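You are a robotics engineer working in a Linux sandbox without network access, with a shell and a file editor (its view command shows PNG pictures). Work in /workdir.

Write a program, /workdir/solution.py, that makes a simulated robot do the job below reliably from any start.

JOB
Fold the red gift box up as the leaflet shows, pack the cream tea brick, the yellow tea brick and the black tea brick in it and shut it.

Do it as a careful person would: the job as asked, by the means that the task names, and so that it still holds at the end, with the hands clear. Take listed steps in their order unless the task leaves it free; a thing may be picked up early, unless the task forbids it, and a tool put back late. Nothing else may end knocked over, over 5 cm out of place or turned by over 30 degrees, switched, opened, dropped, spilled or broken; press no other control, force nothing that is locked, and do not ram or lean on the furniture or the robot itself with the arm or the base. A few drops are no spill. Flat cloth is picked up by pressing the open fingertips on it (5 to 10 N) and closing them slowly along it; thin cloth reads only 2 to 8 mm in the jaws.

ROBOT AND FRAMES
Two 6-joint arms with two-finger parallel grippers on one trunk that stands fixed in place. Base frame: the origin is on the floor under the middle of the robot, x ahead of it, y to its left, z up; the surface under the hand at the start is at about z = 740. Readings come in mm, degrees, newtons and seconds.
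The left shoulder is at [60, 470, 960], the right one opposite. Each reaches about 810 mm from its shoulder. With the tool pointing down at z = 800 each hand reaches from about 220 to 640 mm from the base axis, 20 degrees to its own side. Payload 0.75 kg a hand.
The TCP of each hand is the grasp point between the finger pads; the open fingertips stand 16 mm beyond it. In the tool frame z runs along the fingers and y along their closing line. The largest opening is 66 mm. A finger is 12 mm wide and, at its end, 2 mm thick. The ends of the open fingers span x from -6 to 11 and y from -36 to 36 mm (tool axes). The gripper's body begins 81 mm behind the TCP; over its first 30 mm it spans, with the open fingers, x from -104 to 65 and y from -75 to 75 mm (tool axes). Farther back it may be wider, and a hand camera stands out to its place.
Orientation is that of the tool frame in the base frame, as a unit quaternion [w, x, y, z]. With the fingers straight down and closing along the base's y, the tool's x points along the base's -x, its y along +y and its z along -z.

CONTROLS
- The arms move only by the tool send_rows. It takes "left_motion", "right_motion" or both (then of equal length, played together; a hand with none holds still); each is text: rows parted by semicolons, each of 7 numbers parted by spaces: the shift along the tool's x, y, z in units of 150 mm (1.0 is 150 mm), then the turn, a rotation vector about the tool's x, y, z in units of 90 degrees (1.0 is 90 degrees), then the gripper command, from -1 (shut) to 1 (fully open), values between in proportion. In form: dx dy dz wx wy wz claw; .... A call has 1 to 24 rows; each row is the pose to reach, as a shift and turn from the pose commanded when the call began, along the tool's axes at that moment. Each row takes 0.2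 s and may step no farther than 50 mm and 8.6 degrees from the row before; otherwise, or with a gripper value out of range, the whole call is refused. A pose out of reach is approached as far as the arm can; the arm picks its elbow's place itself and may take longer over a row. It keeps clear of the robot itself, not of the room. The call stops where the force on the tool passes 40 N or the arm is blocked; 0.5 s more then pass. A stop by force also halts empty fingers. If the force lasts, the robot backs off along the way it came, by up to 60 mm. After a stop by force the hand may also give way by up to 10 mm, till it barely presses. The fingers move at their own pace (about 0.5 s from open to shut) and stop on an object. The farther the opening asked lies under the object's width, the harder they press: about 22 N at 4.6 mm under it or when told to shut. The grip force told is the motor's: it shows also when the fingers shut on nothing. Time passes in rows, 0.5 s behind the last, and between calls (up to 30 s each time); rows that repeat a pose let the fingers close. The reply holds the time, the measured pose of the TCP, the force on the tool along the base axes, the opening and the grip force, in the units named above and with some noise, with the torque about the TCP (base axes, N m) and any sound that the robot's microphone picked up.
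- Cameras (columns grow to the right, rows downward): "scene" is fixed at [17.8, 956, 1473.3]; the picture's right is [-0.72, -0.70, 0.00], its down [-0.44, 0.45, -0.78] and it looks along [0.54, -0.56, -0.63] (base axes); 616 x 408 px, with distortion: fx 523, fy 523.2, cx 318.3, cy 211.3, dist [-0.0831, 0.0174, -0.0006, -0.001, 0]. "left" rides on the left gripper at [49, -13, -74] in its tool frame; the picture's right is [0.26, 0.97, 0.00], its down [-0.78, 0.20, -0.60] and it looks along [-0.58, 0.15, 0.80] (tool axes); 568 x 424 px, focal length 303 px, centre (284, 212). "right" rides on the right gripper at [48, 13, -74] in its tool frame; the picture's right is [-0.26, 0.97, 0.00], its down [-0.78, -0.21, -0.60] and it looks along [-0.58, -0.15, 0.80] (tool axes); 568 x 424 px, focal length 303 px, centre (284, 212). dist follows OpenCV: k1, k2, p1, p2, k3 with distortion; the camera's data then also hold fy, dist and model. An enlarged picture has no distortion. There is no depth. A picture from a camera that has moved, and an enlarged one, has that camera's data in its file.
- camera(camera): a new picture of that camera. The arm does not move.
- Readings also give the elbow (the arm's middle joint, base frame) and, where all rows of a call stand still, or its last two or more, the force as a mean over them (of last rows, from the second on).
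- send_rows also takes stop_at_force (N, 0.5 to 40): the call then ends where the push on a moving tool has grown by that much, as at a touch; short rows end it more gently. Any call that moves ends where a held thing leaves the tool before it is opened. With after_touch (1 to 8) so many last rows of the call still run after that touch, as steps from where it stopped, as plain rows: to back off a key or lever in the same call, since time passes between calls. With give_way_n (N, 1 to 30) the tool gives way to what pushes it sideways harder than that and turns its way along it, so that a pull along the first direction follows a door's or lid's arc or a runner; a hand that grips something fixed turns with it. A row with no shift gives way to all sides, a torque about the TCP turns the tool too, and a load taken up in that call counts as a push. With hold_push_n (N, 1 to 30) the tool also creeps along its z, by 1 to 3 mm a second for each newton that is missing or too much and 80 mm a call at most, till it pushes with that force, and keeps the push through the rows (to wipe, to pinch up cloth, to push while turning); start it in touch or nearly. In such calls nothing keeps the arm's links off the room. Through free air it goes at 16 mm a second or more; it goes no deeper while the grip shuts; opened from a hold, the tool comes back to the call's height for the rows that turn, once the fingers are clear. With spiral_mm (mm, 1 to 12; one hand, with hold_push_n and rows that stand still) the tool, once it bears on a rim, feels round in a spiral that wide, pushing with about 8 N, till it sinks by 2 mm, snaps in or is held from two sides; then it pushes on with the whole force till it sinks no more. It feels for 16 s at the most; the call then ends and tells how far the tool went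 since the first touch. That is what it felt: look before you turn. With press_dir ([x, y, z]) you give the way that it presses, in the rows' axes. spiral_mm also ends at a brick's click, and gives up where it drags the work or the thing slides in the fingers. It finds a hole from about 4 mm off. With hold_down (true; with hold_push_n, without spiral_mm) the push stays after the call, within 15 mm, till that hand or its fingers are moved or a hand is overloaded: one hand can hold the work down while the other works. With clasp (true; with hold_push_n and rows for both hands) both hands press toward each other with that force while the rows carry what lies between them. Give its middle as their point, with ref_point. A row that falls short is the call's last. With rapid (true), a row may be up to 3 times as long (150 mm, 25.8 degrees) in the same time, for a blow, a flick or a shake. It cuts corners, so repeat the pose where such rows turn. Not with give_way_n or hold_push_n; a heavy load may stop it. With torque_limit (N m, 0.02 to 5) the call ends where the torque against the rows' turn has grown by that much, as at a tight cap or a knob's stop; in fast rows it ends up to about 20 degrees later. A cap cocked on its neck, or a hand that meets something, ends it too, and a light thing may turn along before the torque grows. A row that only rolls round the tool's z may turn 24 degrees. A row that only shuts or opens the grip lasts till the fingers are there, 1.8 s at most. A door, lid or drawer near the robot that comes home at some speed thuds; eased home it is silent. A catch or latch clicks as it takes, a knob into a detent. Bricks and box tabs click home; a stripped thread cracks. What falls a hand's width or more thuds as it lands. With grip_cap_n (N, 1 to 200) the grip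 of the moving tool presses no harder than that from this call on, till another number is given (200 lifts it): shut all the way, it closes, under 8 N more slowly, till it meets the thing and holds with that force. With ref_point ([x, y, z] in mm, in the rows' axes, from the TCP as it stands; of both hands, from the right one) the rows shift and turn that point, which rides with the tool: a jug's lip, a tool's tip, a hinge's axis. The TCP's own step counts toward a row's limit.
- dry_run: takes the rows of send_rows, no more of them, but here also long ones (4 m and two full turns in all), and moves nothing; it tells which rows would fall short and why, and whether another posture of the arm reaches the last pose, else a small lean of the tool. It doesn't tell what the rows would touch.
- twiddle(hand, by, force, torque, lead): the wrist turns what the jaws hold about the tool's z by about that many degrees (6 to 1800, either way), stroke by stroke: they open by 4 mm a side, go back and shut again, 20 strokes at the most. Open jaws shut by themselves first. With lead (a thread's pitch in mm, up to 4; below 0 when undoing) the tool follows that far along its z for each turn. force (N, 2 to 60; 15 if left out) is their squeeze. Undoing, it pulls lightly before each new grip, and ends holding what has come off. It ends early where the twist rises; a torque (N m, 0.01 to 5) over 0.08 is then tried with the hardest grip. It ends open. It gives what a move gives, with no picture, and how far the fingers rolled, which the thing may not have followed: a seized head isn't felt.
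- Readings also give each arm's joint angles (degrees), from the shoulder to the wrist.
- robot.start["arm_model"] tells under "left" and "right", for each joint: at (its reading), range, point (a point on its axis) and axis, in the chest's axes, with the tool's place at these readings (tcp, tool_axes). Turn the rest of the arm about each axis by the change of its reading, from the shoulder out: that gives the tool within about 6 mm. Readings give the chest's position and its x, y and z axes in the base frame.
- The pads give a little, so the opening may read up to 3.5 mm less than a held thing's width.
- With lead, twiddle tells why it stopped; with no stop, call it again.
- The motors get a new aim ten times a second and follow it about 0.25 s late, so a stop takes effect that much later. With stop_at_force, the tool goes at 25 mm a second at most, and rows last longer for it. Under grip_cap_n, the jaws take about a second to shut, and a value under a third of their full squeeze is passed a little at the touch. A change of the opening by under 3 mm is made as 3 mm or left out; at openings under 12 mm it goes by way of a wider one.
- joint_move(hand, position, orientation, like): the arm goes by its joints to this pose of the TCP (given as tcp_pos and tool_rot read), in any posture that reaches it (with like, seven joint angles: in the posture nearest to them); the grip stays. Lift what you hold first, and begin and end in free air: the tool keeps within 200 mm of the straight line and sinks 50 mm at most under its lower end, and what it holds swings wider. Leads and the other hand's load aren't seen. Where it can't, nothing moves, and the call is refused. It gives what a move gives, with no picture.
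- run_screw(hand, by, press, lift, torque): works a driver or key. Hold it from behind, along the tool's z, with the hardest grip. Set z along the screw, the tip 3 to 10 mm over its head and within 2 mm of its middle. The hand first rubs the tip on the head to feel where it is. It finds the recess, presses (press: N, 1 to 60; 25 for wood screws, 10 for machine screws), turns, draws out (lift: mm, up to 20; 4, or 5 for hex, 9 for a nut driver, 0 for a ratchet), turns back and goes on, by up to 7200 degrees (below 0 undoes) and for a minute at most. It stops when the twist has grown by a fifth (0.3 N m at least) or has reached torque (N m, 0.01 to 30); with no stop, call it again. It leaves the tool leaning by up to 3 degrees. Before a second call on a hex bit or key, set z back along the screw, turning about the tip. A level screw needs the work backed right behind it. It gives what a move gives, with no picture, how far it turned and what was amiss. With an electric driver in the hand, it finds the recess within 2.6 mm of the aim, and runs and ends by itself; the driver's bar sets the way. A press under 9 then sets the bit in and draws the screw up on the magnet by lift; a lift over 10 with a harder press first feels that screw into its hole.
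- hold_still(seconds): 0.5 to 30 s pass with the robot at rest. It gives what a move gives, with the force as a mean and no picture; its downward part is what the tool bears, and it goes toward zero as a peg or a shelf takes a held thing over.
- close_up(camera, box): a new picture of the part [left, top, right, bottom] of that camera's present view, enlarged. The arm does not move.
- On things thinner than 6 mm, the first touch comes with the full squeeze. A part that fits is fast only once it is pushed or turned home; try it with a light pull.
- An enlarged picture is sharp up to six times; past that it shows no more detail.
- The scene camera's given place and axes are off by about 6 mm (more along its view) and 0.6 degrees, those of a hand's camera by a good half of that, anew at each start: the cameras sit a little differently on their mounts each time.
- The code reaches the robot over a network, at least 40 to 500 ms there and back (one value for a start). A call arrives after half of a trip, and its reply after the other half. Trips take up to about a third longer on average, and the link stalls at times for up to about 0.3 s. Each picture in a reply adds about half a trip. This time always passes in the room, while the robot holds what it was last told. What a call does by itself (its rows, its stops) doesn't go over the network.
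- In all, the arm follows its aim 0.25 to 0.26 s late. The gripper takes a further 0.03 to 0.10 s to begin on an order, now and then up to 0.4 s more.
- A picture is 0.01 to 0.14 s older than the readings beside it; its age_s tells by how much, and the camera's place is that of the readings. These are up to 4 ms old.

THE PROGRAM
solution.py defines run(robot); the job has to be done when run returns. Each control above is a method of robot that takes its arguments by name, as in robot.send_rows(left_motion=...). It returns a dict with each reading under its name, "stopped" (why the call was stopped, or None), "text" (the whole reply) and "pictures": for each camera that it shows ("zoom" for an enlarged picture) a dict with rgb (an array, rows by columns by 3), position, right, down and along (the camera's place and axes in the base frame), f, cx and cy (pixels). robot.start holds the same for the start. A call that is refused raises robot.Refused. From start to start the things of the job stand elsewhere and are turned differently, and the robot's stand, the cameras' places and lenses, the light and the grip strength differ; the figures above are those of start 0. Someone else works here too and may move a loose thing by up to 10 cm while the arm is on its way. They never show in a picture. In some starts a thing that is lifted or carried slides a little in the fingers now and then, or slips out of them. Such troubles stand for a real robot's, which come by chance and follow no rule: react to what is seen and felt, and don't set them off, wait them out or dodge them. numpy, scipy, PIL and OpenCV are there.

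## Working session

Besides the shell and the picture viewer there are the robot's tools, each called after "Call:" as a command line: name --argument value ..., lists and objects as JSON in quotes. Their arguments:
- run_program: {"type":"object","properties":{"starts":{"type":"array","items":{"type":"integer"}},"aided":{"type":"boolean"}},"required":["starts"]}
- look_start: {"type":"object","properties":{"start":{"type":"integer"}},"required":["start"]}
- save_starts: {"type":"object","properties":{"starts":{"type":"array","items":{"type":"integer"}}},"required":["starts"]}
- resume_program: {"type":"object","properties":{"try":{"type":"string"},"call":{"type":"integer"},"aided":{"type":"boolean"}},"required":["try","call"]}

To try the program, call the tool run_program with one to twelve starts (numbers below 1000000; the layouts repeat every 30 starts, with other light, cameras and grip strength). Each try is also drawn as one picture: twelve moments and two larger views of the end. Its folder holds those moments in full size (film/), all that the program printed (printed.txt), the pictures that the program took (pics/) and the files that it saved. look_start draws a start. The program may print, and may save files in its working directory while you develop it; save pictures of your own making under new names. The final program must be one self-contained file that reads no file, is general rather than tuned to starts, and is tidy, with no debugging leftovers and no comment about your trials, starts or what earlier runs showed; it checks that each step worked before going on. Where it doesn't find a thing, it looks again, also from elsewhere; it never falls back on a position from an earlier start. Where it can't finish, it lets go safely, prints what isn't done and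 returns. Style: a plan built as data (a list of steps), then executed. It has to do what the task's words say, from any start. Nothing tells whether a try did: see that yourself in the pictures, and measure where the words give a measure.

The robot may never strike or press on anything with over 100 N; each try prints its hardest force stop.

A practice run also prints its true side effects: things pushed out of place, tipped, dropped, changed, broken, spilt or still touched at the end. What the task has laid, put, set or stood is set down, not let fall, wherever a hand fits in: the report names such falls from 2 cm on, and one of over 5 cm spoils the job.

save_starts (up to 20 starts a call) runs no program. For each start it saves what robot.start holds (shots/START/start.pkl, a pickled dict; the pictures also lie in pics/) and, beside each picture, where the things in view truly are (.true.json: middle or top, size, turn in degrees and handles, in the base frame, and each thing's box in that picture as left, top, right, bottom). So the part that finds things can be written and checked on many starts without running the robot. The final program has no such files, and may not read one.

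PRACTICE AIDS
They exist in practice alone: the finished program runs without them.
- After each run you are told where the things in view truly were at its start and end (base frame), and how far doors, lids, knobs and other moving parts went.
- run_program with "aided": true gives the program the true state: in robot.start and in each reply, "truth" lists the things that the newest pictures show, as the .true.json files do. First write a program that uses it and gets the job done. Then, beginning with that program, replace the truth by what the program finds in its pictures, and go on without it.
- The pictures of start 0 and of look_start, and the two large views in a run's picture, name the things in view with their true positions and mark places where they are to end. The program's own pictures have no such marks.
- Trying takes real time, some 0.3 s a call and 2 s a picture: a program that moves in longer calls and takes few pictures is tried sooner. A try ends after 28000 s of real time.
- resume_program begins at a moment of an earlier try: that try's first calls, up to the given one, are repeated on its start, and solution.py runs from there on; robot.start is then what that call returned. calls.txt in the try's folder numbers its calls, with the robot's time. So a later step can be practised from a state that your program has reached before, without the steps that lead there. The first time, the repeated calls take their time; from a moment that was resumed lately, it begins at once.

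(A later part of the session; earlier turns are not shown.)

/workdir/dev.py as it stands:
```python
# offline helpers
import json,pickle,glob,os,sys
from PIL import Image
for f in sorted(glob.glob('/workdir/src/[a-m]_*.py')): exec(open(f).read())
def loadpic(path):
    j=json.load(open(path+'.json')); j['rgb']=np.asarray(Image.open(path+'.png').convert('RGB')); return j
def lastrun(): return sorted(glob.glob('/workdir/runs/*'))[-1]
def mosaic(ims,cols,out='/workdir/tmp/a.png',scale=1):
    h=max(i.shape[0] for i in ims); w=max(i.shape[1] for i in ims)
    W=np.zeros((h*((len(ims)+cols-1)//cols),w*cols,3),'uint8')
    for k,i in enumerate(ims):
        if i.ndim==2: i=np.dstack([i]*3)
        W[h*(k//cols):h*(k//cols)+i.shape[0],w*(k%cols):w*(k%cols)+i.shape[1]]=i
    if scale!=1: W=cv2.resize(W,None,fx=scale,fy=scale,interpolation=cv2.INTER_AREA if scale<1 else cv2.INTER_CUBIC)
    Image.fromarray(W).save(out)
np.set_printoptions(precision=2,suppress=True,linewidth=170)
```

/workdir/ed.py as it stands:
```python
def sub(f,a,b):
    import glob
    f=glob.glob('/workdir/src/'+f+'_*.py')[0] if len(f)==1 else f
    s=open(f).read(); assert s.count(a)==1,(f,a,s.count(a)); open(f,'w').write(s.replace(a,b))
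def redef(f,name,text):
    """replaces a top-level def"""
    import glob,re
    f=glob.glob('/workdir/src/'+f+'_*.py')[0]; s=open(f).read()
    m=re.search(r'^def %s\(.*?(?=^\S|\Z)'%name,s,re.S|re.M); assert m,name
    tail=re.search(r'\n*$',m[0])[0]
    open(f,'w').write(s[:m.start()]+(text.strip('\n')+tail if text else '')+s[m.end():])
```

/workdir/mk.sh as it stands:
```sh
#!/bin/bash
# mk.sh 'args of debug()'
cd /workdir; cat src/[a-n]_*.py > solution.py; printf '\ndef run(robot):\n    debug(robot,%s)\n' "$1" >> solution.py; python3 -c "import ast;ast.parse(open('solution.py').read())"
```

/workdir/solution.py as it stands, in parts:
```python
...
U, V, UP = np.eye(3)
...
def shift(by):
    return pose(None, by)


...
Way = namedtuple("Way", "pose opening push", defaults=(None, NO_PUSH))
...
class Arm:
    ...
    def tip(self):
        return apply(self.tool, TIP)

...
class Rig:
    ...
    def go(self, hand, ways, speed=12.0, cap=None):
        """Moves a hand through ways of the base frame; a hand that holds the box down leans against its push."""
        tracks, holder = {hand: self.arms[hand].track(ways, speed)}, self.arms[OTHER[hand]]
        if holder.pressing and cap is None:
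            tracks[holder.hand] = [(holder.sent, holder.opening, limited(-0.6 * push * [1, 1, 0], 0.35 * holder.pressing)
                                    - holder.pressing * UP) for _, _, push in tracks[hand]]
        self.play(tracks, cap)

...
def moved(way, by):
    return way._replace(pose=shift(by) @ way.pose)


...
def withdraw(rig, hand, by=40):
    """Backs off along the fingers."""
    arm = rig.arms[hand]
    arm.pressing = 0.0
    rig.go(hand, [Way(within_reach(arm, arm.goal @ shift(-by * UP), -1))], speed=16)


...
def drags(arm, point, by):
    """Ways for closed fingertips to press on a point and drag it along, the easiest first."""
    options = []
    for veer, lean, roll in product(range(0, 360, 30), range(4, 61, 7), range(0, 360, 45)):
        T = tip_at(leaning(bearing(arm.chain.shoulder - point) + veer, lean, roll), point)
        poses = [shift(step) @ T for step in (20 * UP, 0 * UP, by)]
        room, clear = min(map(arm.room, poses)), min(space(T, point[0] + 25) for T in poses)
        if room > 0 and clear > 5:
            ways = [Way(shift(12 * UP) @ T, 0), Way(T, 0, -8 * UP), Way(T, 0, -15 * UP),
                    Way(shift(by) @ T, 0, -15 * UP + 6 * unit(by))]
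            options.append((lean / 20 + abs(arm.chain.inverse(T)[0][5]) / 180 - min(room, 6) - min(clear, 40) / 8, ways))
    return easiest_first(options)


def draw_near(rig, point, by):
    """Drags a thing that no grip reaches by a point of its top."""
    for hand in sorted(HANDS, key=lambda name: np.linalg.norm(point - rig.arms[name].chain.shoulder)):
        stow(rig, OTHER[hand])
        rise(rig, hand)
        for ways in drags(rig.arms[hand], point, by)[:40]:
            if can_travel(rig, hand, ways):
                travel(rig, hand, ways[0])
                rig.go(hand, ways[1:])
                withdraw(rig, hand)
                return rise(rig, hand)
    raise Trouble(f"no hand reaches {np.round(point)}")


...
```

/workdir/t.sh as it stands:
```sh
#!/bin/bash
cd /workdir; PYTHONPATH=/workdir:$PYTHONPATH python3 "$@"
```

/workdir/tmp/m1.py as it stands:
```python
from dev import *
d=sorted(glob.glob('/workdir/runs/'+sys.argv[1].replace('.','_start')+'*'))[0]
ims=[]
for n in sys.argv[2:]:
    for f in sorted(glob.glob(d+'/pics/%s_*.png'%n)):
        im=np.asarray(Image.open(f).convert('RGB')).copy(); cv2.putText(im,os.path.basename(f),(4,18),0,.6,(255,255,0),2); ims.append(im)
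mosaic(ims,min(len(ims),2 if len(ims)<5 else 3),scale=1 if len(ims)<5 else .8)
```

View /workdir/tmp/b.png

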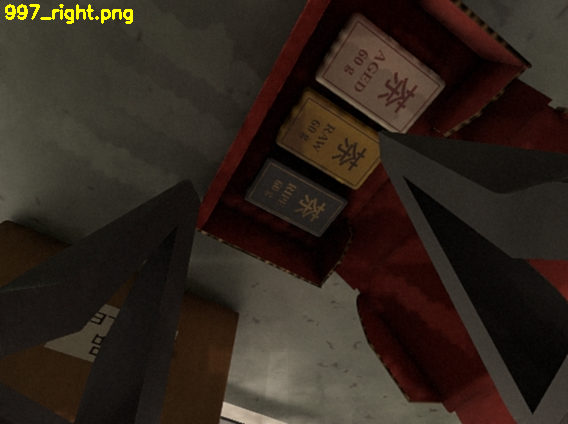

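View /workdir/tmp/a.png

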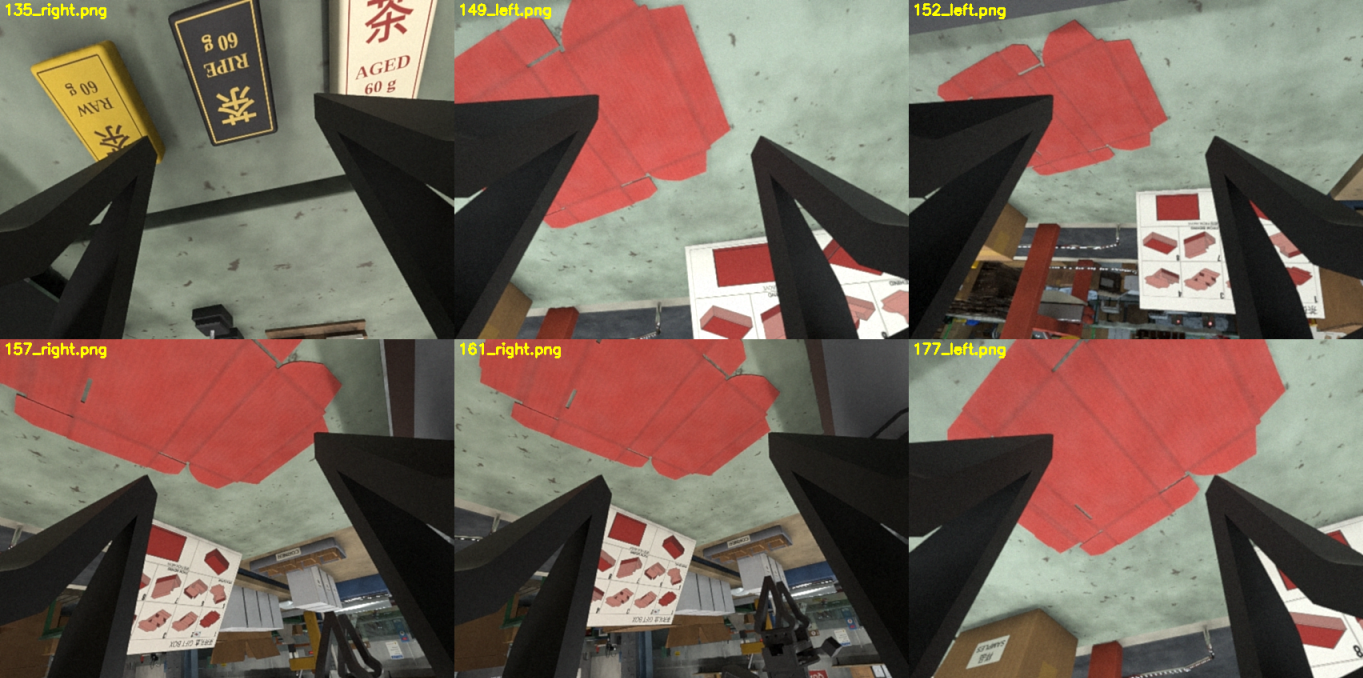

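```bash
cd /workdir && cp solution.py snap/112/solution_final.py && cat src/n_dbg.py && ./mk.sh 'stop=5,tries=3'
```

```text
import pickle,os,sys,time,traceback
from PIL import Image
np.set_printoptions(precision=1,suppress=True,linewidth=200)
TN={'front':'front wall','top':'wall top','inner':'inner wall','back':'back wall','flap':'lid flap','left wing':'left lid wing','right wing':'right lid wing'}
_log=open('log.txt','a',buffering=1) if os.path.basename(os.getcwd())!='workdir' else sys.stdout
def log(*a): _log.write(' '.join(map(str,a))+'\n')
_print=print
def print(*a): _print(*a); log('!!',*a)
def short(f): return ''.join(w[0] for w in f.split()) if ' ' in f else f
class Spy:
    """counts calls, remembers the truth, traces each call"""
    def __init__(s,robot,n=0): s.r=robot; s.n=n; s.start=robot.start; s.Refused=robot.Refused; s.truth={}; s.bricks=[]; s.clock=0; s.keep(robot.start); s.rig=None; s.old={}; s.tr=open('trace.txt','a',buffering=1)
    def keep(s,r):
        for t in r.get('truth') or []:
            if t['name']!='tea brick': s.truth[t['name']]=t
        s.bricks=[t for t in r.get('truth') or [] if t['name']=='tea brick']
        if 'clock' in r: s.clock=r['clock']
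    def __getattr__(s,name):
        def call(**k):
            s.n+=1
            r=getattr(s.r,name)(**k); s.keep(r); s.last=r
            extra=[l for l in r['text'].splitlines() if not l.startswith(('clock','left_','right_','chest','left joints','right joints')) and 'times; it' not in l and 'every row' not in l and 'stops so far' not in l]
            f=sys._getframe(1); st=[]
            while f and len(st)<9: st.append(f.f_code.co_name); f=f.f_back
            st=[x for x in st if x not in('play','go','work','run','attempt','carry_out','debug','<module>','take','g','<listcomp>') and not x.startswith('_')][:3]
            if extra and name not in('camera','close_up'): log('   [%d]'%s.n,'<'.join(st),extra)
            line='%d %.0fs %s'%(s.n,s.clock,'<'.join(st))
            if name in('send_rows','joint_move') and s.rig:
                B=inv(s.rig.belief.box)
                for h in HANDS:
                    if h+'_motion' in k or k.get('hand')==h:
                        a=s.rig.arms[h]; T=s.rig.belief.tool(h,a.chain.inverse(from_reading(r[h+'_tcp_pos'],r[h+'_tool_rot']))[0])
                        line+=' %s%s lag%s w%.1f F%s'%(h[0],apply(B@T,TIP).round(),((apply(a.goal,TIP)-apply(T,TIP))@B[:3,:3].T).round(),r[h+'_gripper_width'],np.r_[B[:3,:3]@r[h+'_wrist_force'],r[h+'_finger_force']].round())
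            if s.truth.get('red gift box'):
                b=s.truth['red gift box']; now=dict(s.angles(),x=b['centre'][0],y=b['centre'][1],z=b['centre'][2],yaw=b['yaw'],tilt=b['tilt'])
                ch={f:a for f,a in now.items() if abs(a-s.old.get(f,0))>.9}; s.old.update(ch)
                line+=' | '+' '.join('%s=%.0f'%(short(f),a) for f,a in ch.items())
            s.tr.write(re.sub(r'\s+',' ',line.replace('.]',']').replace('. ',' ').replace('[ ','[').replace('-0 ','0 '))+'\n')
            return r
        return call
    def angles(s):
        return {f:s.truth['red gift box '+TN.get(f,f)]['now'] for f in FOLDS if 'red gift box '+TN.get(f,f) in s.truth}
def compare(rig):
    r=rig.robot; be=rig.belief; b=r.truth.get('red gift box'); B=be.box
    if not b: return 'box %s %.0f '%(B[:2,3],yaw_of(B))+' '.join('%s=%.0f'%(short(f),a) for f,a in be.angles.items() if abs(a)>2)
    an=r.angles(); last=getattr(r,'shown',{}); r.__dict__['shown']=dict(an); last=last if isinstance(last,dict) else {}
    return 'box %s %.0f err %s %.1f '%(B[:2,3].round(),yaw_of(B),B[:3,3]+[0,0,1]-b['centre'],wrap(yaw_of(B)-b['yaw']))+' '.join('%s=%.0f(%.0f)'%(short(f),a,be.angles[f]) for f,a in an.items() if abs(a-be.angles[f])>2.5 or abs(a-last.get(f,0))>1.5)
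def save(rig,k):
    pickle.dump((rig.robot.n,k,{k:v for k,v in rig.__dict__.items() if k not in('belief','arms','robot')},{k:v for k,v in rig.belief.__dict__.items() if k!='chains'},{h:{k:v for k,v in a.__dict__.items() if k not in('chain','belief')} for h,a in rig.arms.items()},{h:a.chain.__dict__ for h,a in rig.arms.items()}),open(f'ck_{rig.robot.n}.pkl','wb'))
def load(robot,path):
    n,k,rd,bd,ad,cd=pickle.load(open(path,'rb'))
    rig=Rig.__new__(Rig); rig.__dict__.update(rd); rig.robot=robot and Spy(robot,n)
    ch={}
    for h in HANDS: ch[h]=Chain.__new__(Chain); ch[h].__dict__.update(cd[h])
    rig.belief=Belief.__new__(Belief); rig.belief.__dict__.update(bd); rig.belief.chains=ch; rig.arms={}
    if not hasattr(rig.belief,'free'):
        rig.belief.free=list(FOLDS)
        if k>17: rig.belief.lock({"top": 89, "inner": 91, "left front ear": 89.5, "right front ear": 89.5}); rig.belief.expect({"front":89.5},1)
    for h in HANDS:
        a=Arm.__new__(Arm); a.__dict__.update(ad[h]); a.chain=ch[h]; a.belief=rig.belief; rig.arms[h]=a
    return rig,k
def snap(rig,tag,at=(0,0,20),size=170):
    """scene close-up round a point of the box frame"""
    v=View('scene',SCENE[0]); P=apply(inv(v.read),apply(rig.belief.box,at)); u=v.project(P); w=size*v.f[0]/P[2]
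    w=max(w,52); box=[int(max(u[0]-w,0)),int(max(u[1]-w*.66,0)),int(min(u[0]+w,v.width)),int(min(u[1]+w*.66,v.height))]
    im=np.ascontiguousarray(rig.robot.close_up(camera='scene',box=box)['pictures']['zoom']['rgb'])
    im=np.uint8(255*np.clip(im/np.percentile(im,99),0,1)**.7)
    cv2.putText(im,'%d %s'%(rig.robot.n,tag),(4,18),0,.6,(255,255,0),2); Image.fromarray(im).save('snap_%04d.jpg'%rig.robot.n)
SCENE=[None]
def overlay(be,view,name,tag=''):
    C=inv(be.box)@be.camera(view)[0]; im=np.uint8(255*np.clip(view.rgb/np.percentile(view.rgb,99),0,1)**.7)
    im[view.hidden]=im[view.hidden]//2+np.uint8([0,0,60])
    m=match_rim(view,C,be.angles,3); tg=m.target[m.found]
    for ring in outlines(be.angles):
        X=apply(inv(C),ring)
        if X[:,2].min()>10: cv2.polylines(im,[np.int32(view.project(X)*16)],True,(0,255,255),1,cv2.LINE_AA,4)
    for t in tg: im[int(np.clip(t[1]+.5,0,view.height-1)),int(np.clip(t[0]+.5,0,view.width-1))]=(255,255,0)
    cv2.putText(im,'%s %s'%(name,tag),(4,18),0,.6,(255,255,0),2); Image.fromarray(im).save('ov_%s.jpg'%name)
_see=Belief.see_box; RIG=[None]
def see_box(be,views,reaches):
    rig=RIG[0]; n=rig.robot.n; st=be.state; tips={h:apply(inv(be.box),a.tip) for h,a in rig.arms.items()}
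    who=[sys._getframe(k).f_code.co_name for k in (1,2)]; who=who[who[0]=='fit_box']
    met,tried=_see(be,views,reaches)
    rig.robot.tr.write('   %s %s %d/%d %s\n'%(who,''.join(v.name[0] for v in views),met,tried,'%s d%.3f'%(apply(inv(be.box),rig.arms[views[0].name].tip)-tips[views[0].name],discord(be,views[0])) if who=='look' else ''))
    if who!='seek_box' and len(views)==1:
        for v in views: overlay(be,v,'%04d%s'%(n,v.name[0]),'%s %d/%d%s'%(who,met,tried,' d%.3f'%discord(be,v) if who=='look' else ''))
    if not os.path.exists('see_%04d.pkl'%n) and len(views)==1: pickle.dump((st,reaches,[(v.name,v.rgb,v.read,v.f,v.centre,v.dist,np.packbits(v.hidden)) for v in views],rig.robot.angles(),rig.robot.truth.get('red gift box'),{h:c.__dict__ for h,c in be.chains.items()}),open('see_%04d.pkl'%n,'wb'))
    return met,tried
_read=read_box
def read_box_(be,views,folds):
    rig=RIG[0]; n=rig.robot.n; t0=time.time()
    pickle.dump((be.state,(list(folds),be.surveyed),[(v.name,v.rgb,v.read,v.f,v.centre,v.dist,np.packbits(v.hidden)) for v in views],rig.robot.angles(),rig.robot.truth.get('red gift box'),{h:c.__dict__ for h,c in be.chains.items()}),open('sur_%04d.pkl'%n,'wb'))
    ok=_read(be,views,folds)
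    for k,v in enumerate(views): overlay(be,v,'%04d%d%s'%(n,k,v.name[0]),'survey')
    rig.robot.tr.write('   read %s %.1fs misfits %s\n'%(ok,time.time()-t0,misfits(be,views,be.angles))); return ok
_spot=spot_bricks
def spot_bricks_(view,camera,plane,radius):
    f=_spot(view,camera,plane,radius); r=RIG[0].robot; out=[]
    for c,T in f.items():
        t=min(r.bricks,key=lambda b:np.linalg.norm(b['centre'][:2]-T[:2,3]),default=None)
        out.append('%s %s'%(c,T[:2,3].round())+(' err %s %.0f'%(T[:2,3]-t['centre'][:2],wrap(2*(yaw_of(T)-t['yaw']))/2) if t else ''))
    r.tr.write('   spot '+'; '.join(out)+'\n'); return f
POSES=[]; STEP=[0]; _aim=Arm.aim_for
def aim_for_(arm,q,push):
    rig=RIG[0]
    if rig and rig.arms[arm.hand] is arm: POSES.append((STEP[0],rig.robot.n+1,arm.hand,np.float32(q+arm.belief.joint_error(arm.hand,q)),arm.opening))
    return _aim(arm,q,push)
Arm.aim_for=aim_for_
def debug(robot,ck=None,stop=99,tries=None,after=None):
    global TRIES,spot_bricks,read_box
    Belief.see_box=see_box; spot_bricks=spot_bricks_; read_box=read_box_
    if tries: TRIES=tries
    if ck:
        import glob
        def dirof(c): return '/workdir/runs/'+c[0].replace('.','_start')
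        def miss(c):
            r,_=load(None,'%s/ck_%d.pkl'%(dirof(c),c[1])); s=robot.start
            if 'right_tcp_pos' in s: return sum(np.linalg.norm(a.chain.forward(a.q)[0][:3,3]-s[h+'_tcp_pos']) for h,a in r.arms.items())
            return sum(np.linalg.norm((a.chain.forward(a.q)[0]@camera_mount(h))[:3,3]-s['pictures'][h]['position']) for h,a in r.arms.items() if h in s['pictures'])
        if isinstance(ck,list): log([round(miss(c),1) for c in ck]); ck=min(ck,key=miss)
        d=dirof(ck); rig,k=load(robot,'%s/ck_%d.pkl'%(d,ck[1])); SCENE[0]=pickle.load(open(d+'/scene.pkl','rb'))
    else: rig,k=Rig(Spy(robot)),0; SCENE[0]=robot.start['pictures']['scene']
    pickle.dump(SCENE[0],open('scene.pkl','wb')); RIG[0]=rig.robot.rig=rig; t0=time.time()
    try:
        for k in range(k,min(stop,len(PLAN))):
            rig.robot.tr.write('== %d %s\n'%(k,PLAN[k].what))
            STEP[0]=k; ok=carry_out(rig,PLAN[k]); save(rig,k+1); pickle.dump((POSES,{h:a.chain.__dict__ for h,a in rig.arms.items()}),open('poses.pkl','wb'))
            log('%d %s%s [%d %.0fs/%.0fs] %s'%(k,PLAN[k].what,'' if ok else ' FAILED',rig.robot.n,rig.robot.clock,time.time()-t0,compare(rig)))
            if not ok: break
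        if after: after(rig)
    except Exception: log(traceback.format_exc()[-900:])
def tips(rig,hand,tag=''):
    a=rig.arms[hand]; T=inv(rig.belief.box)@a.tool
    log('      %s w%.1f'%(tag,a.width),*sorted((apply(T,TIP+k*a.width/2*V) for k in(1,-1)),key=lambda p:abs(p[0])))
```

Call:
run_program --starts '[48]' --aided true

```text
start 48: the program ran to its end; ended at 360 s after 196 calls; force stops 0; side effects: none; picture: runs/113_start48/film.png
truly, at the start (base frame, mm): red gift box middle [377.0, 296.0, 741.0], turned 20.0 degrees; tea brick middle [469.0, -107.0, 749.0], turned 18.0 degrees; red gift box inside top [377.0, 298.0, 743.0], turned 20.0 degrees; tea brick middle [377.0, -173.0, 749.0], turned -177.0 degrees; tea brick middle [291.0, -1.0, 749.0], turned -151.0 degrees; red gift box front wall middle [406.0, 217.0, 741.0], turned to -0.0 degrees (shut 90.0, open 0.0); red gift box right side middle [494.0, 339.0, 741.0], turned to 0.0 degrees (shut 90.0, open 0.0); red gift box wall top middle [415.0, 193.0, 741.0], turned to -0.0 degrees (shut 90.0, open 0.0); red gift box back wall middle [348.0, 375.0, 741.0], turned to -0.0 degrees (shut 90.0, open 0.0); red gift box right front ear middle [524.0, 257.0, 741.0], turned to -0.0 degrees (shut 90.0, open 0.0); red gift box inner wall middle [424.0, 169.0, 741.0], turned to -0.0 degrees (shut 90.0, open 0.0); red gift box right back ear middle [465.0, 417.0, 741.0], turned to 0.0 degrees (shut 90.0, open 0.0); red gift box left side middle [261.0, 253.0, 741.0], turned to 0.0 degrees (shut 90.0, open 0.0); red gift box left front ear middle [291.0, 172.0, 741.0], turned to -0.0 degrees (shut 90.0, open 0.0); red gift box left back ear middle [232.0, 332.0, 741.0],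 turned to 0.0 degrees (shut 90.0, open 0.0); red gift box lid middle [321.0, 449.0, 741.0], turned to -0.0 degrees (shut 90.0, open 0.0)
truly, at the end (base frame, mm): red gift box middle [354.0, 5.0, 742.0], turned -90.0 degrees; tea brick middle [491.0, -272.0, 749.0], turned -1.0 degrees; red gift box inside top [356.0, 5.0, 743.0], turned -90.0 degrees; tea brick middle [330.0, -270.0, 749.0], turned -179.0 degrees; tea brick middle [410.0, -271.0, 749.0], turned 180.0 degrees; lid core middle [305.0, -580.0, 758.0], turned -84.0 degrees; lid core middle [305.0, -660.0, 758.0], turned -88.0 degrees; red gift box right side middle [354.0, -119.0, 742.0], turned to 0.0 degrees (shut 90.0, open 0.0); red gift box left side middle [355.0, 129.0, 742.0], turned to -0.1 degrees (shut 90.0, open 0.0); red gift box left front ear middle [268.0, 130.0, 742.0], turned to 0.1 degrees (shut 90.0, open 0.0); red gift box right front ear middle [267.0, -118.0, 742.0], turned to 0.1 degrees (shut 90.0, open 0.0); red gift box right back ear middle [437.0, -119.0, 742.0], turned to 0.1 degrees (shut 90.0, open 0.0); red gift box left back ear middle [439.0, 129.0, 742.0], turned to -0.1 degrees (shut 90.0, open 0.0); red gift box right lid wing middle [520.0, -109.0, 742.0], turned to 0.0 degrees (shut 90.0, open 0.0)
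truly, parts that move: red gift box front wall turns from 90 (shut) to 0 (open) degrees: -0 at the start, -0 to -0 on the way, 0 at the end; red gift box right side turns from 90 (shut) to 0 (open) degrees: 0 at the start, 0 to 0 on the way, 0 at the end; red gift box wall top turns from 90 (shut) to 0 (open) degrees: -0 at the start, -0 to -0 on the way, 0 at the end; red gift box back wall turns from 90 (shut) to 0 (open) degrees: -0 at the start, -0.2 to -0 on the way, -0.1 at the end; red gift box right front ear turns from 90 (shut) to 0 (open) degrees: -0 at the start, -0 to 0.1 on the way, 0.1 at the end; red gift box inner wall turns from 90 (shut) to 0 (open) degrees: -0 at the start, -0 to -0 on the way, 0 at the end; red gift box right back ear turns from 90 (shut) to 0 (open) degrees: 0 at the start, 0 to 0.1 on the way, 0.1 at the end; red gift box left side turns from 90 (shut) to 0 (open) degrees: 0 at the start, -1.6 to 0 on the way, -0.1 at the end
```

```bash
cd /workdir && cat runs/113_start48/log.txt | cut -c1-200; grep -h -E "draw_near" runs/113_start48/trace.txt runs/111_start*/trace.txt runs/110_start*/trace.txt | grep -v -E "allows|swing|travel|rise" | cut -c1-170; awk '/== 1 /,/== 2 /' runs/113_start48/trace.txt | cut -c1-170 | head -50
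```

```text
0 find the blank [38 69s/44s] box [383. 293.] 20 err [ 6.5 -3.4 -0.3] -0.0 
1 lay the first brick aside [56 96s/64s] box [383. 293.] 20 err [ 6.5 -3.4 -0.3] -0.0 
2 lay the second brick aside [71 123s/82s] box [383. 293.] 20 err [ 6.5 -3.4 -0.3] -0.0 
   [73] allows<can_travel<carrying_plan ['right hand would fall short: row 10, 11, 12, 13, 14 (row 10: joint 6 at its end (1 is at the shoulder); short by 15.0 mm and 147.0 degrees; another posture of
3 lay the third brick aside [86 147s/98s] box [383. 293.] 20 err [ 6.5 -3.4 -0.3] -0.0 
4 calibrate the arms at the work place [196 360s/252s] box [359.   1.] -90 err [ 4.8 -3.7 -1.9] -0.3 
91 160s send<draw_near<bring l[-24 -123 1] lag[-2 -5 1] w0.0 F[-2 13 16 25] | x=404 y=172 yaw=16
92 162s send<withdraw<draw_near l[-29 -123 40] lag[1 -2 2] w0.0 F[5 -7 -6 25] | y=171 z=742
112 203s send<draw_near<bring l[-20 -123 1] lag[-4 -5 0] w0.0 F[-3 17 15 25] | x=423 y=46 z=741 yaw=13
113 205s send<withdraw<draw_near l[-25 -124 40] lag[0 -2 1] w0.0 F[ 6 -15 -5 25] | x=422 z=742
78 110s send<draw_near<drag_brick l[-289 -330 19] lag[-1 0 -1] w0.0 F[6 17 15 26] | 
79 111s send<withdraw<draw_near l[-289 -308 51] lag[0 -1 1] w0.0 F[-4 -21 -5 26] | 
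89 130s send<draw_near<drag_brick r[322 -108 24] lag[0 -3 -6] w0.0 F[-1 13 8 26] | 
90 132s send<withdraw<draw_near r[307 -132 48] lag[1 0 1] w0.0 F[-2 11 -9 26] | 
91 131s send<draw_near<bring l[-23 -124 1] lag[-3 -4 1] w0.0 F[-1 15 18 23] | x=404 y=184 yaw=19
92 132s send<withdraw<draw_near l[-28 -125 41] lag[1 0 0] w0.0 F[5 -9 -7 22] | z=742
112 166s send<draw_near<bring l[-25 -123 2] lag[-3 -3 -0] w0.0 F[-3 17 13 26] | x=424 y=59 z=741 yaw=16
113 167s send<withdraw<draw_near l[-30 -125 42] lag[1 1 -1] w0.0 F[ 5 -14 -6 26] | x=423 y=58 z=742
102 161s send<draw_near<bring l[ 9 -125 3] lag[-4 -4 -2] w0.0 F[-5 15 19 25] | x=396 y=138 yaw=5
103 162s send<withdraw<draw_near l[ 4 -127 42] lag[0 -1 -0] w0.0 F[8 -8 -5 24] | x=395 y=137 z=742
123 198s send<draw_near<bring l[ 10 -127 5] lag[-6 -3 -3] w0.0 F[-6 19 19 24] | x=419 y=11 z=741
124 200s send<withdraw<draw_near l[ 4 -128 40] lag[-1 0 2] w0.0 F[11 -16 -5 24] | x=418 y=10 z=742
90 140s send<draw_near<bring l[ 36 -121 2] lag[-1 -5 -1] w0.0 F[-11 15 18 26] | x=391 y=60 yaw=-11
91 141s send<withdraw<draw_near l[ 31 -123 40] lag[1 -1 1] w0.0 F[11 -11 -6 26] | x=390 y=59 z=742
69 100s send<draw_near<drag_brick r[337 141 2] lag[-7 7 16] w0.0 F[-7 8 -7 25] | 
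70 101s send<withdraw<draw_near r[330 120 45] lag[0 -1 0] w0.0 F[-8 7 -8 25] | 
109 159s send<draw_near<drag_brick r[258 133 22] lag[1 -2 -4] w0.0 F[-11 8 7 25] | 
110 160s send<withdraw<draw_near r[264 107 49] lag[1 0 0] w0.0 F[-10 8 -7 25] | 
102 156s send<draw_near<drag_brick l[-259 -45 22] lag[5 -1 -4] w0.0 F[1 20 20 24] | 
103 157s send<withdraw<draw_near l[-231 -57 50] lag[0 1 -1] w0.0 F[1 5 -5 24] | 
== 1 lay the first brick aside
39 70s send<swing<stow l[ 0 137 259] lag[0 -1 -4] w66.1 F[4 -4 2 0] | 
40 70s allows<face<look_over | 
41 74s send<swing<face r[-174 -424 211] lag[3 1 -1] w66.1 F[-13 -6 -3 0] | 
42 74s spot<look_over<find_brick | 
   spot yellow [ 382. -178.] err [ 4.5 -4.5] 0; cream [ 472. -112.] err [ 3.5 -4.5] -0; black [296.  -6.] err [ 4.5 -5. ] 0
43 77s send<swing<stow l[0 137 258] lag[0 -2 -4] w66.1 F[3 -3 1 0] | 
44 77s allows<can_travel<carrying_plan | 
45 80s send<swing<travel r[-164 -441 100] lag[1 0 0] w66.1 F[2 2 5 0] | 
46 81s send<travel<pick r[-163 -440 53] lag[1 -1 -0] w66.1 F[3 2 4 0] | 
47 81s spot<pick<move_brick | 
   spot yellow [ 382. -178.] err [ 4.5 -4.5] -1
48 84s send<pick<move_brick r[-162 -440 26] lag[0 -1 -0] w54.2 F[3 3 4 0] | 
49 85s send<pick<move_brick r[-163 -441 9] lag[0 0 -1] w54.2 F[3 2 4 0] | 
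50 87s send<pick<move_brick r[-164 -442 7] lag[1 1 1] w43.4 F[4 2 7 16] | 
51 89s send<carry<move_brick r[-238 -516 37] lag[-1 -1 1] w43.4 F[11 3 -6 16] | 
52 91s send<lower<move_brick r[-240 -517 8] lag[1 0 -0] w43.4 F[1 0 3 16] | 
53 92s send<let_loose<move_brick r[-241 -517 7] lag[2 0 1] w51.4 F[-5 0 3 0] | 
54 94s send<let_loose<move_brick r[-240 -518 61] lag[1 1 2] w66.1 F[-2 0 -8 0] | 
55 94s spot<let_loose<move_brick | 
   spot yellow [ 334. -274.] err [ 4. -4.] 0
56 96s send<rise<let_loose r[-241 -518 97] lag[1 1 3] w66.1 F[-2 0 -8 0] | 
== 2 lay the second brick aside
```

```bash
cd /workdir && for s in 46 48 54 57 58 62; do echo $s $(grep joint_move runs/112_start$s/calls.txt | awk '{print $1}' | tr '\n' ' '); done; sed -n 38,72p runs/112_start48/calls.txt | tr '\n' ';'; echo; ls runs/112_start48/pics/*.png | xargs -n1 basename | sort -n | sed -n 12,24p | tr '\n' ' '; ./t.sh tmp/m1.py 112.48 055 061 074 079 084 090
```

```text
46 2 4 80 81 1028 1029
48 2 4 136 137 706 707
54 2 4 798 799
57 2 4 621 622
58 2 4
62 2 4 675 676 680 681 697
38 68.7 s send_rows;39 70.0 s send_rows;40 70.4 s dry_run;41 73.1 s send_rows;42 73.5 s camera;43 75.9 s send_rows;44 76.4 s dry_run;45 78.9 s send_rows;46 80.4 s send_rows;47 80.8 s camera;48 82.9 s send_rows;49 84.3 s send_rows;50 88.2 s send_rows;51 90.2 s send_rows;52 92.1 s send_rows;53 93.4 s send_rows;54 94.7 s send_rows;55 95.1 s dry_run;56 97.6 s send_rows;57 98.0 s camera;58 100.4 s send_rows;59 100.8 s dry_run;60 103.7 s send_rows;61 104.1 s camera;62 106.7 s send_rows;63 107.2 s dry_run;64 111.1 s send_rows;65 111.5 s camera;66 113.9 s send_rows;67 114.4 s dry_run;68 117.7 s send_rows;69 119.2 s send_rows;70 119.6 s camera;71 121.7 s send_rows;72 123.0 s send_rows;
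039_right.png 043_right.png 047_right.png 055_right.png 061_right.png 074_right.png 079_right.png 084_right.png 090_right.png 100_right.png 108_right.png 118_right.png 126_right.png 
```

View /workdir/tmp/a.png

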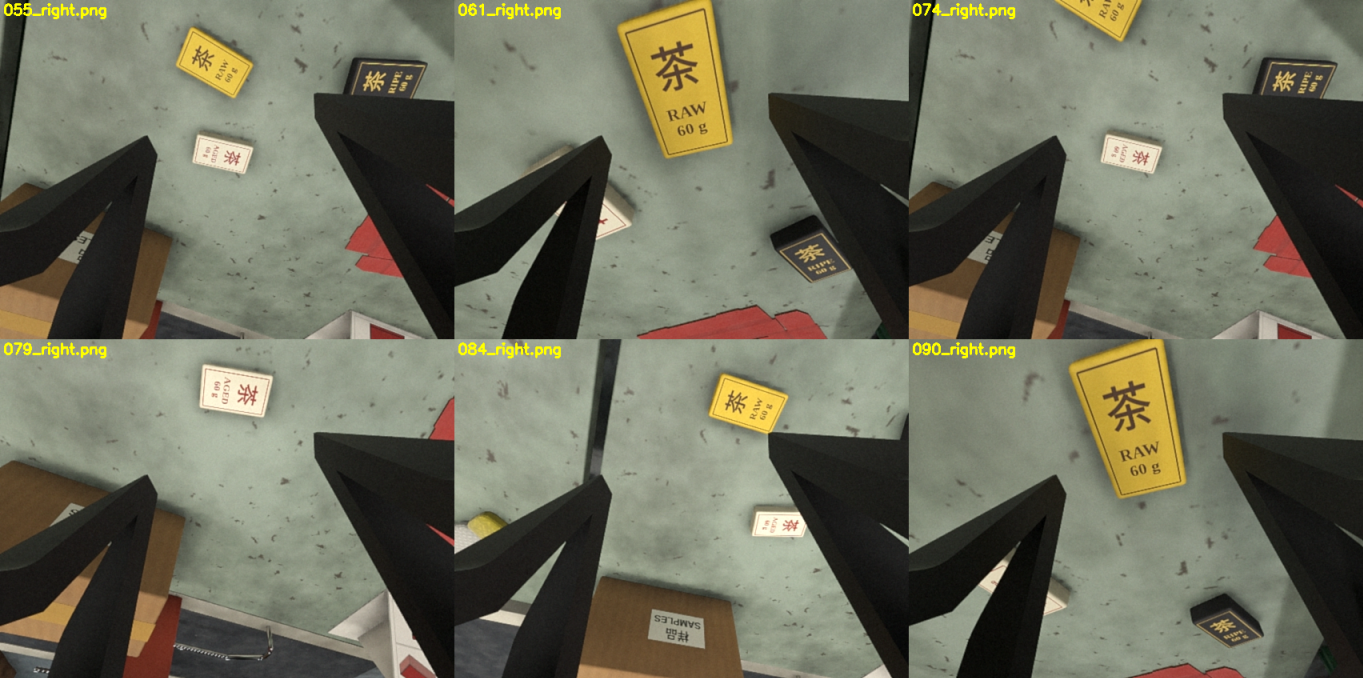

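```bash
cd /workdir && python3 - <<'EOF'
from ed import *
sub('i','''            ways = [Way(shift(12 * UP) @ T, 0), Way(T, 0, -8 * UP), Way(T, 0, -15 * UP),''','''            ways = [Way(shift(12 * UP) @ T, 0), Way(T, 0, -4 * UP), Way(T, 0, -15 * UP),''')
sub('i','''    """Drags a thing that no grip reaches by a point of its top."""''','''    """Drags a thing that no grip reaches by a point of its top, whose height is felt first."""''')
sub('i','''                rig.go(hand, ways[1:])
                withdraw(rig, hand)
''','''                rig.go(hand, ways[1:2], speed=5)
                level = np.clip(rig.arms[hand].tip[2] - point[2], -2, 10)
                rig.go(hand, [moved(way, level * UP) for way in ways[2:]])
                withdraw(rig, hand)
''')
EOF
./mk.sh 'stop=5,tries=3'; grep -n -A18 "^def draw_near" solution.py
```

```text
1596:def draw_near(rig, point, by):
1597-    """Drags a thing that no grip reaches by a point of its top, whose height is felt first."""
1598-    for hand in sorted(HANDS, key=lambda name: np.linalg.norm(point - rig.arms[name].chain.shoulder)):
1599-        stow(rig, OTHER[hand])
1600-        rise(rig, hand)
1601-        for ways in drags(rig.arms[hand], point, by)[:40]:
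1602-            if can_travel(rig, hand, ways):
1603-                travel(rig, hand, ways[0])
1604-                rig.go(hand, ways[1:2], speed=5)
1605-                level = np.clip(rig.arms[hand].tip[2] - point[2], -2, 10)
1606-                rig.go(hand, [moved(way, level * UP) for way in ways[2:]])
1607-                withdraw(rig, hand)
1608-                return rise(rig, hand)
1609-    raise Trouble(f"no hand reaches {np.round(point)}")
1610-
1611-
1612-# ---------------------------------------------------------------- folding
1613-
1614-def mirrored(how, side):
```

Call:
run_program --starts '[18,6,14]' --aided true

```text
start 18: the program ran to its end; ended at 357 s after 250 calls; force stops 0; side effects: none; picture: runs/114_start18/film.png
truly, at the start (base frame, mm): red gift box middle [377.0, 296.0, 741.0], turned 20.0 degrees; tea brick middle [469.0, -107.0, 749.0], turned 18.0 degrees; red gift box inside top [377.0, 298.0, 743.0], turned 20.0 degrees; tea brick middle [377.0, -173.0, 749.0], turned -177.0 degrees; tea brick middle [291.0, -1.0, 749.0], turned -151.0 degrees; red gift box left front ear middle [291.0, 172.0, 741.0], turned to -0.0 degrees (shut 90.0, open 0.0); red gift box inner wall middle [424.0, 169.0, 741.0], turned to -0.0 degrees (shut 90.0, open 0.0); red gift box wall top middle [415.0, 193.0, 741.0], turned to -0.0 degrees (shut 90.0, open 0.0); red gift box front wall middle [406.0, 217.0, 741.0], turned to -0.0 degrees (shut 90.0, open 0.0); red gift box back wall middle [348.0, 375.0, 741.0], turned to -0.0 degrees (shut 90.0, open 0.0); red gift box right side middle [494.0, 339.0, 741.0], turned to 0.0 degrees (shut 90.0, open 0.0); red gift box right back ear middle [465.0, 417.0, 741.0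], turned to 0.0 degrees (shut 90.0, open 0.0); red gift box right front ear middle [524.0, 258.0, 741.0], turned to -0.0 degrees (shut 90.0, open 0.0); red gift box left side middle [261.0, 253.0, 741.0], turned to 0.0 degrees (shut 90.0, open 0.0); red gift box lid middle [321.0, 449.0, 741.0], turned to -0.0 degrees (shut 90.0, open 0.0); red gift box left back ear middle [232.0, 332.0, 741.0], turned to 0.0 degrees (shut 90.0, open 0.0)
truly, at the end (base frame, mm): red gift box middle [356.0, 5.0, 742.0], turned -90.0 degrees; tea brick middle [490.0, -271.0, 749.0], turned 0.0 degrees; red gift box inside top [358.0, 5.0, 743.0], turned -90.0 degrees; tea brick middle [330.0, -272.0, 749.0], turned 180.0 degrees; tea brick middle [410.0, -273.0, 749.0], turned 180.0 degrees; lid core middle [305.0, -580.0, 758.0], turned -84.0 degrees; lid core middle [305.0, -660.0, 758.0], turned -88.0 degrees; red gift box right side middle [356.0, -119.0, 742.0], turned to 0.0 degrees (shut 90.0, open 0.0); red gift box left side middle [356.0, 129.0, 742.0], turned to -0.1 degrees (shut 90.0, open 0.0); red gift box right front ear middle [269.0, -119.0, 742.0], turned to 0.1 degrees (shut 90.0, open 0.0); red gift box left front ear middle [269.0, 129.0, 742.0], turned to 0.0 degrees (shut 90.0, open 0.0); red gift box right back ear middle [439.0, -119.0, 742.0], turned to 0.1 degrees (shut 90.0, open 0.0); red gift box left back ear middle [440.0, 129.0, 742.0], turned to -0.0 degrees (shut 90.0, open 0.0); red gift box right lid wing middle [522.0, -109.0, 742.0], turned to 0.0 degrees (shut 90.0, open 0.0); red gift box left lid wing middle [522.0, 119.0, 742.0], turned to 0.0 degrees (shut 90.0, open 0.0)
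truly, parts that move: red gift box left front ear turns from 90 (shut) to 0 (open) degrees: -0 at the start, -0 to -0 on the way, 0 at the end; red gift box inner wall turns from 90 (shut) to 0 (open) degrees: -0 at the start, -0 to -0 on the way, 0 at the end; red gift box wall top turns from 90 (shut) to 0 (open) degrees: -0 at the start, -0 to -0 on the way, 0 at the end; red gift box front wall turns from 90 (shut) to 0 (open) degrees: -0 at the start, -0 to -0 on the way, 0 at the end; red gift box back wall turns from 90 (shut) to 0 (open) degrees: -0 at the start, -0.2 to -0 on the way, -0.1 at the end; red gift box right side turns from 90 (shut) to 0 (open) degrees: 0 at the start, 0 to 0 on the way, 0 at the end; red gift box right back ear turns from 90 (shut) to 0 (open) degrees: 0 at the start, 0 to 0.1 on the way, 0.1 at the end; red gift box right front ear turns from 90 (shut) to 0 (open) degrees: -0 at the start, -0 to 0.1 on the way, 0.1 at the end
calibrate the arms at the work place: a hand fell short of its pose

start 6: the program ran to its end; ended at 325 s after 224 calls; force stops 0; side effects: none; picture: runs/114_start6/film.png
truly, at the start (base frame, mm): red gift box middle [385.0, 167.0, 741.0], turned -95.0 degrees; tea brick middle [596.0, -43.0, 749.0], turned -177.0 degrees; red gift box inside top [387.0, 167.0, 743.0], turned -95.0 degrees; tea brick middle [402.0, -241.0, 749.0], turned -75.0 degrees; tea brick middle [617.0, -207.0, 749.0], turned -83.0 degrees; red gift box front wall middle [301.0, 174.0, 741.0], turned to -0.0 degrees (shut 90.0, open 0.0); red gift box wall top middle [276.0, 177.0, 741.0], turned to -0.0 degrees (shut 90.0, open 0.0); red gift box inner wall middle [250.0, 179.0, 741.0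], turned to -0.0 degrees (shut 90.0, open 0.0); red gift box right front ear middle [287.0, 51.0, 741.0], turned to -0.0 degrees (shut 90.0, open 0.0); red gift box right side middle [374.0, 43.0, 741.0], turned to 0.0 degrees (shut 90.0, open 0.0); red gift box back wall middle [469.0, 159.0, 741.0], turned to -0.0 degrees (shut 90.0, open 0.0); red gift box left front ear middle [310.0, 298.0, 741.0], turned to -0.0 degrees (shut 90.0, open 0.0); red gift box left side middle [397.0, 290.0, 741.0], turned to 0.0 degrees (shut 90.0, open 0.0); red gift box right back ear middle [457.0, 36.0, 741.0], turned to 0.0 degrees (shut 90.0, open 0.0); red gift box left back ear middle [480.0, 282.0, 741.0], turned to 0.0 degrees (shut 90.0, open 0.0); red gift box lid middle [548.0, 152.0, 741.0], turned to -0.0 degrees (shut 90.0, open 0.0)
truly, at the end (base frame, mm): red gift box middle [363.0, -2.0, 742.0], turned -90.0 degrees; tea brick middle [414.0, -278.0, 749.0], turned -180.0 degrees; red gift box inside top [365.0, -2.0, 743.0], turned -90.0 degrees; tea brick middle [334.0, -276.0, 749.0], turned 0.0 degrees; tea brick middle [493.0, -278.0, 749.0], turned 180.0 degrees; lid core middle [405.0, -630.0, 758.0], turned -84.0 degrees; lid core middle [405.0, -710.0, 758.0], turned -88.0 degrees; red gift box right side middle [364.0, -126.0, 742.0], turned to 0.0 degrees (shut 90.0, open 0.0); red gift box left side middle [363.0, 122.0, 742.0], turned to -0.3 degrees (shut 90.0, open 0.0); red gift box right front ear middle [277.0, -126.0, 742.0], turned to 0.1 degrees (shut 90.0, open 0.0); red gift box left front ear middle [276.0, 122.0, 742.0], turned to 0.1 degrees (shut 90.0, open 0.0); red gift box right back ear middle [448.0, -125.0, 742.0], turned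 to 0.0 degrees (shut 90.0, open 0.0); red gift box left back ear middle [446.0, 122.0, 742.0], turned to -0.1 degrees (shut 90.0, open 0.0); red gift box right lid wing middle [530.0, -114.0, 742.0], turned to 0.0 degrees (shut 90.0, open 0.0)
truly, parts that move: red gift box front wall turns from 90 (shut) to 0 (open) degrees: -0 at the start, -0 to -0 on the way, -0 at the end; red gift box wall top turns from 90 (shut) to 0 (open) degrees: -0 at the start, -0 to -0 on the way, -0 at the end; red gift box inner wall turns from 90 (shut) to 0 (open) degrees: -0 at the start, -0 to -0 on the way, -0 at the end; red gift box right front ear turns from 90 (shut) to 0 (open) degrees: -0 at the start, -0 to 0.1 on the way, 0.1 at the end; red gift box right side turns from 90 (shut) to 0 (open) degrees: 0 at the start, 0 to 0 on the way, 0 at the end; red gift box back wall turns from 90 (shut) to 0 (open) degrees: -0 at the start, -0.2 to -0 on the way, -0.1 at the end; red gift box left front ear turns from 90 (shut) to 0 (open) degrees: -0 at the start, -0 to 0.1 on the way, 0.1 at the end; red gift box left side turns from 90 (shut) to 0 (open) degrees: 0 at the start, -0.9 to 0 on the way, -0.3 at the end

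start 14: the program ran to its end; ended at 285 s after 201 calls; force stops 0; side effects: none; picture: runs/114_start14/film.png
truly, at the start (base frame, mm): red gift box middle [372.0, 212.0, 741.0], turned -50.0 degrees; tea brick middle [383.0, -64.0, 749.0], turned 30.0 degrees; red gift box inside top [373.0, 213.0, 743.0], turned -50.0 degrees; tea brick middle [396.0, -184.0, 749.0], turned -58.0 degrees; tea brick middle [596.0, -49.0, 749.0], turned 42.0 degrees; red gift box front wall middle [307.0, 158.0, 741.0], turned to -0.0 degrees (shut 90.0, open 0.0); red gift box wall top middle [287.0, 142.0, 741.0], turned to -0.0 degrees (shut 90.0, open 0.0); red gift box inner wall middle [268.0, 126.0, 741.0], turned to -0.0 degrees (shut 90.0, open 0.0); red gift box right front ear middle [384.0, 61.0, 741.0], turned to -0.0 degrees (shut 90.0, open 0.0); red gift box right side middle [451.0, 116.0, 741.0], turned to 0.0 degrees (shut 90.0, open 0.0); red gift box left front ear middle [226.0, 252.0, 741.0], turned to -0.0 degrees (shut 90.0, open 0.0); red gift box back wall middle [437.0, 266.0, 741.0], turned to -0.0 degrees (shut 90.0, open 0.0); red gift box left side middle [293.0, 308.0, 741.0], turned to 0.0 degrees (shut 90.0, open 0.0); red gift box right back ear middle [515.0, 170.0, 741.0], turned to 0.0 degrees (shut 90.0, open 0.0); red gift box left back ear middle [357.0, 361.0, 741.0], turned to 0.0 degrees (shut 90.0, open 0.0); red gift box lid middle [498.0, 316.0, 741.0], turned to -0.0 degrees (shut 90.0, open 0.0)
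truly, at the end (base frame, mm): red gift box middle [359.0, 0.0, 742.0], turned -90.0 degrees; tea brick middle [492.0, -274.0, 749.0], turned 0.0 degrees; red gift box inside top [361.0, 0.0, 743.0], turned -90.0 degrees; tea brick middle [332.0, -272.0, 749.0], turned 0.0 degrees; tea brick middle [414.0, -274.0, 749.0], turned 0.0 degrees; lid core middle [355.0, -630.0, 758.0], turned -84.0 degrees; lid core middle [355.0, -710.0, 758.0], turned -88.0 degrees; red gift box right side middle [358.0, -125.0, 742.0], turned to 0.0 degrees (shut 90.0, open 0.0); red gift box left side middle [360.0, 124.0, 742.0], turned to -0.4 degrees (shut 90.0, open 0.0); red gift box left front ear middle [273.0, 124.0, 742.0], turned to 0.1 degrees (shut 90.0, open 0.0); red gift box right front ear middle [271.0, -124.0, 742.0], turned to 0.1 degrees (shut 90.0, open 0.0); red gift box right back ear middle [442.0, -125.0, 742.0], turned to 0.0 degrees (shut 90.0, open 0.0); red gift box left back ear middle [444.0, 123.0, 742.0], turned to -0.2 degrees (shut 90.0, open 0.0); red gift box right lid wing middle [524.0, -115.0, 742.0], turned to 0.0 degrees (shut 90.0, open 0.0)
truly, parts that move: red gift box front wall turns from 90 (shut) to 0 (open) degrees: -0 at the start, -0 to -0 on the way, -0 at the end; red gift box wall top turns from 90 (shut) to 0 (open) degrees: -0 at the start, -0 to -0 on the way, -0 at the end; red gift box inner wall turns from 90 (shut) to 0 (open) degrees: -0 at the start, -0 to -0 on the way, -0 at the end; red gift box right front ear turns from 90 (shut) to 0 (open) degrees: -0 at the start, -0 to 0.1 on the way, 0.1 at the end; red gift box right side turns from 90 (shut) to 0 (open) degrees: 0 at the start, 0 to 0 on the way, 0 at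 the end; red gift box left front ear turns from 90 (shut) to 0 (open) degrees: -0 at the start, -0 to 0.1 on the way, 0.1 at the end; red gift box back wall turns from 90 (shut) to 0 (open) degrees: -0 at the start, -0.3 to -0 on the way, -0.1 at the end; red gift box left side turns from 90 (shut) to 0 (open) degrees: 0 at the start, -2 to 0 on the way, -0.4 at the end
lay the first brick aside: the right hand does not hold what it should (opening 0 mm)
```

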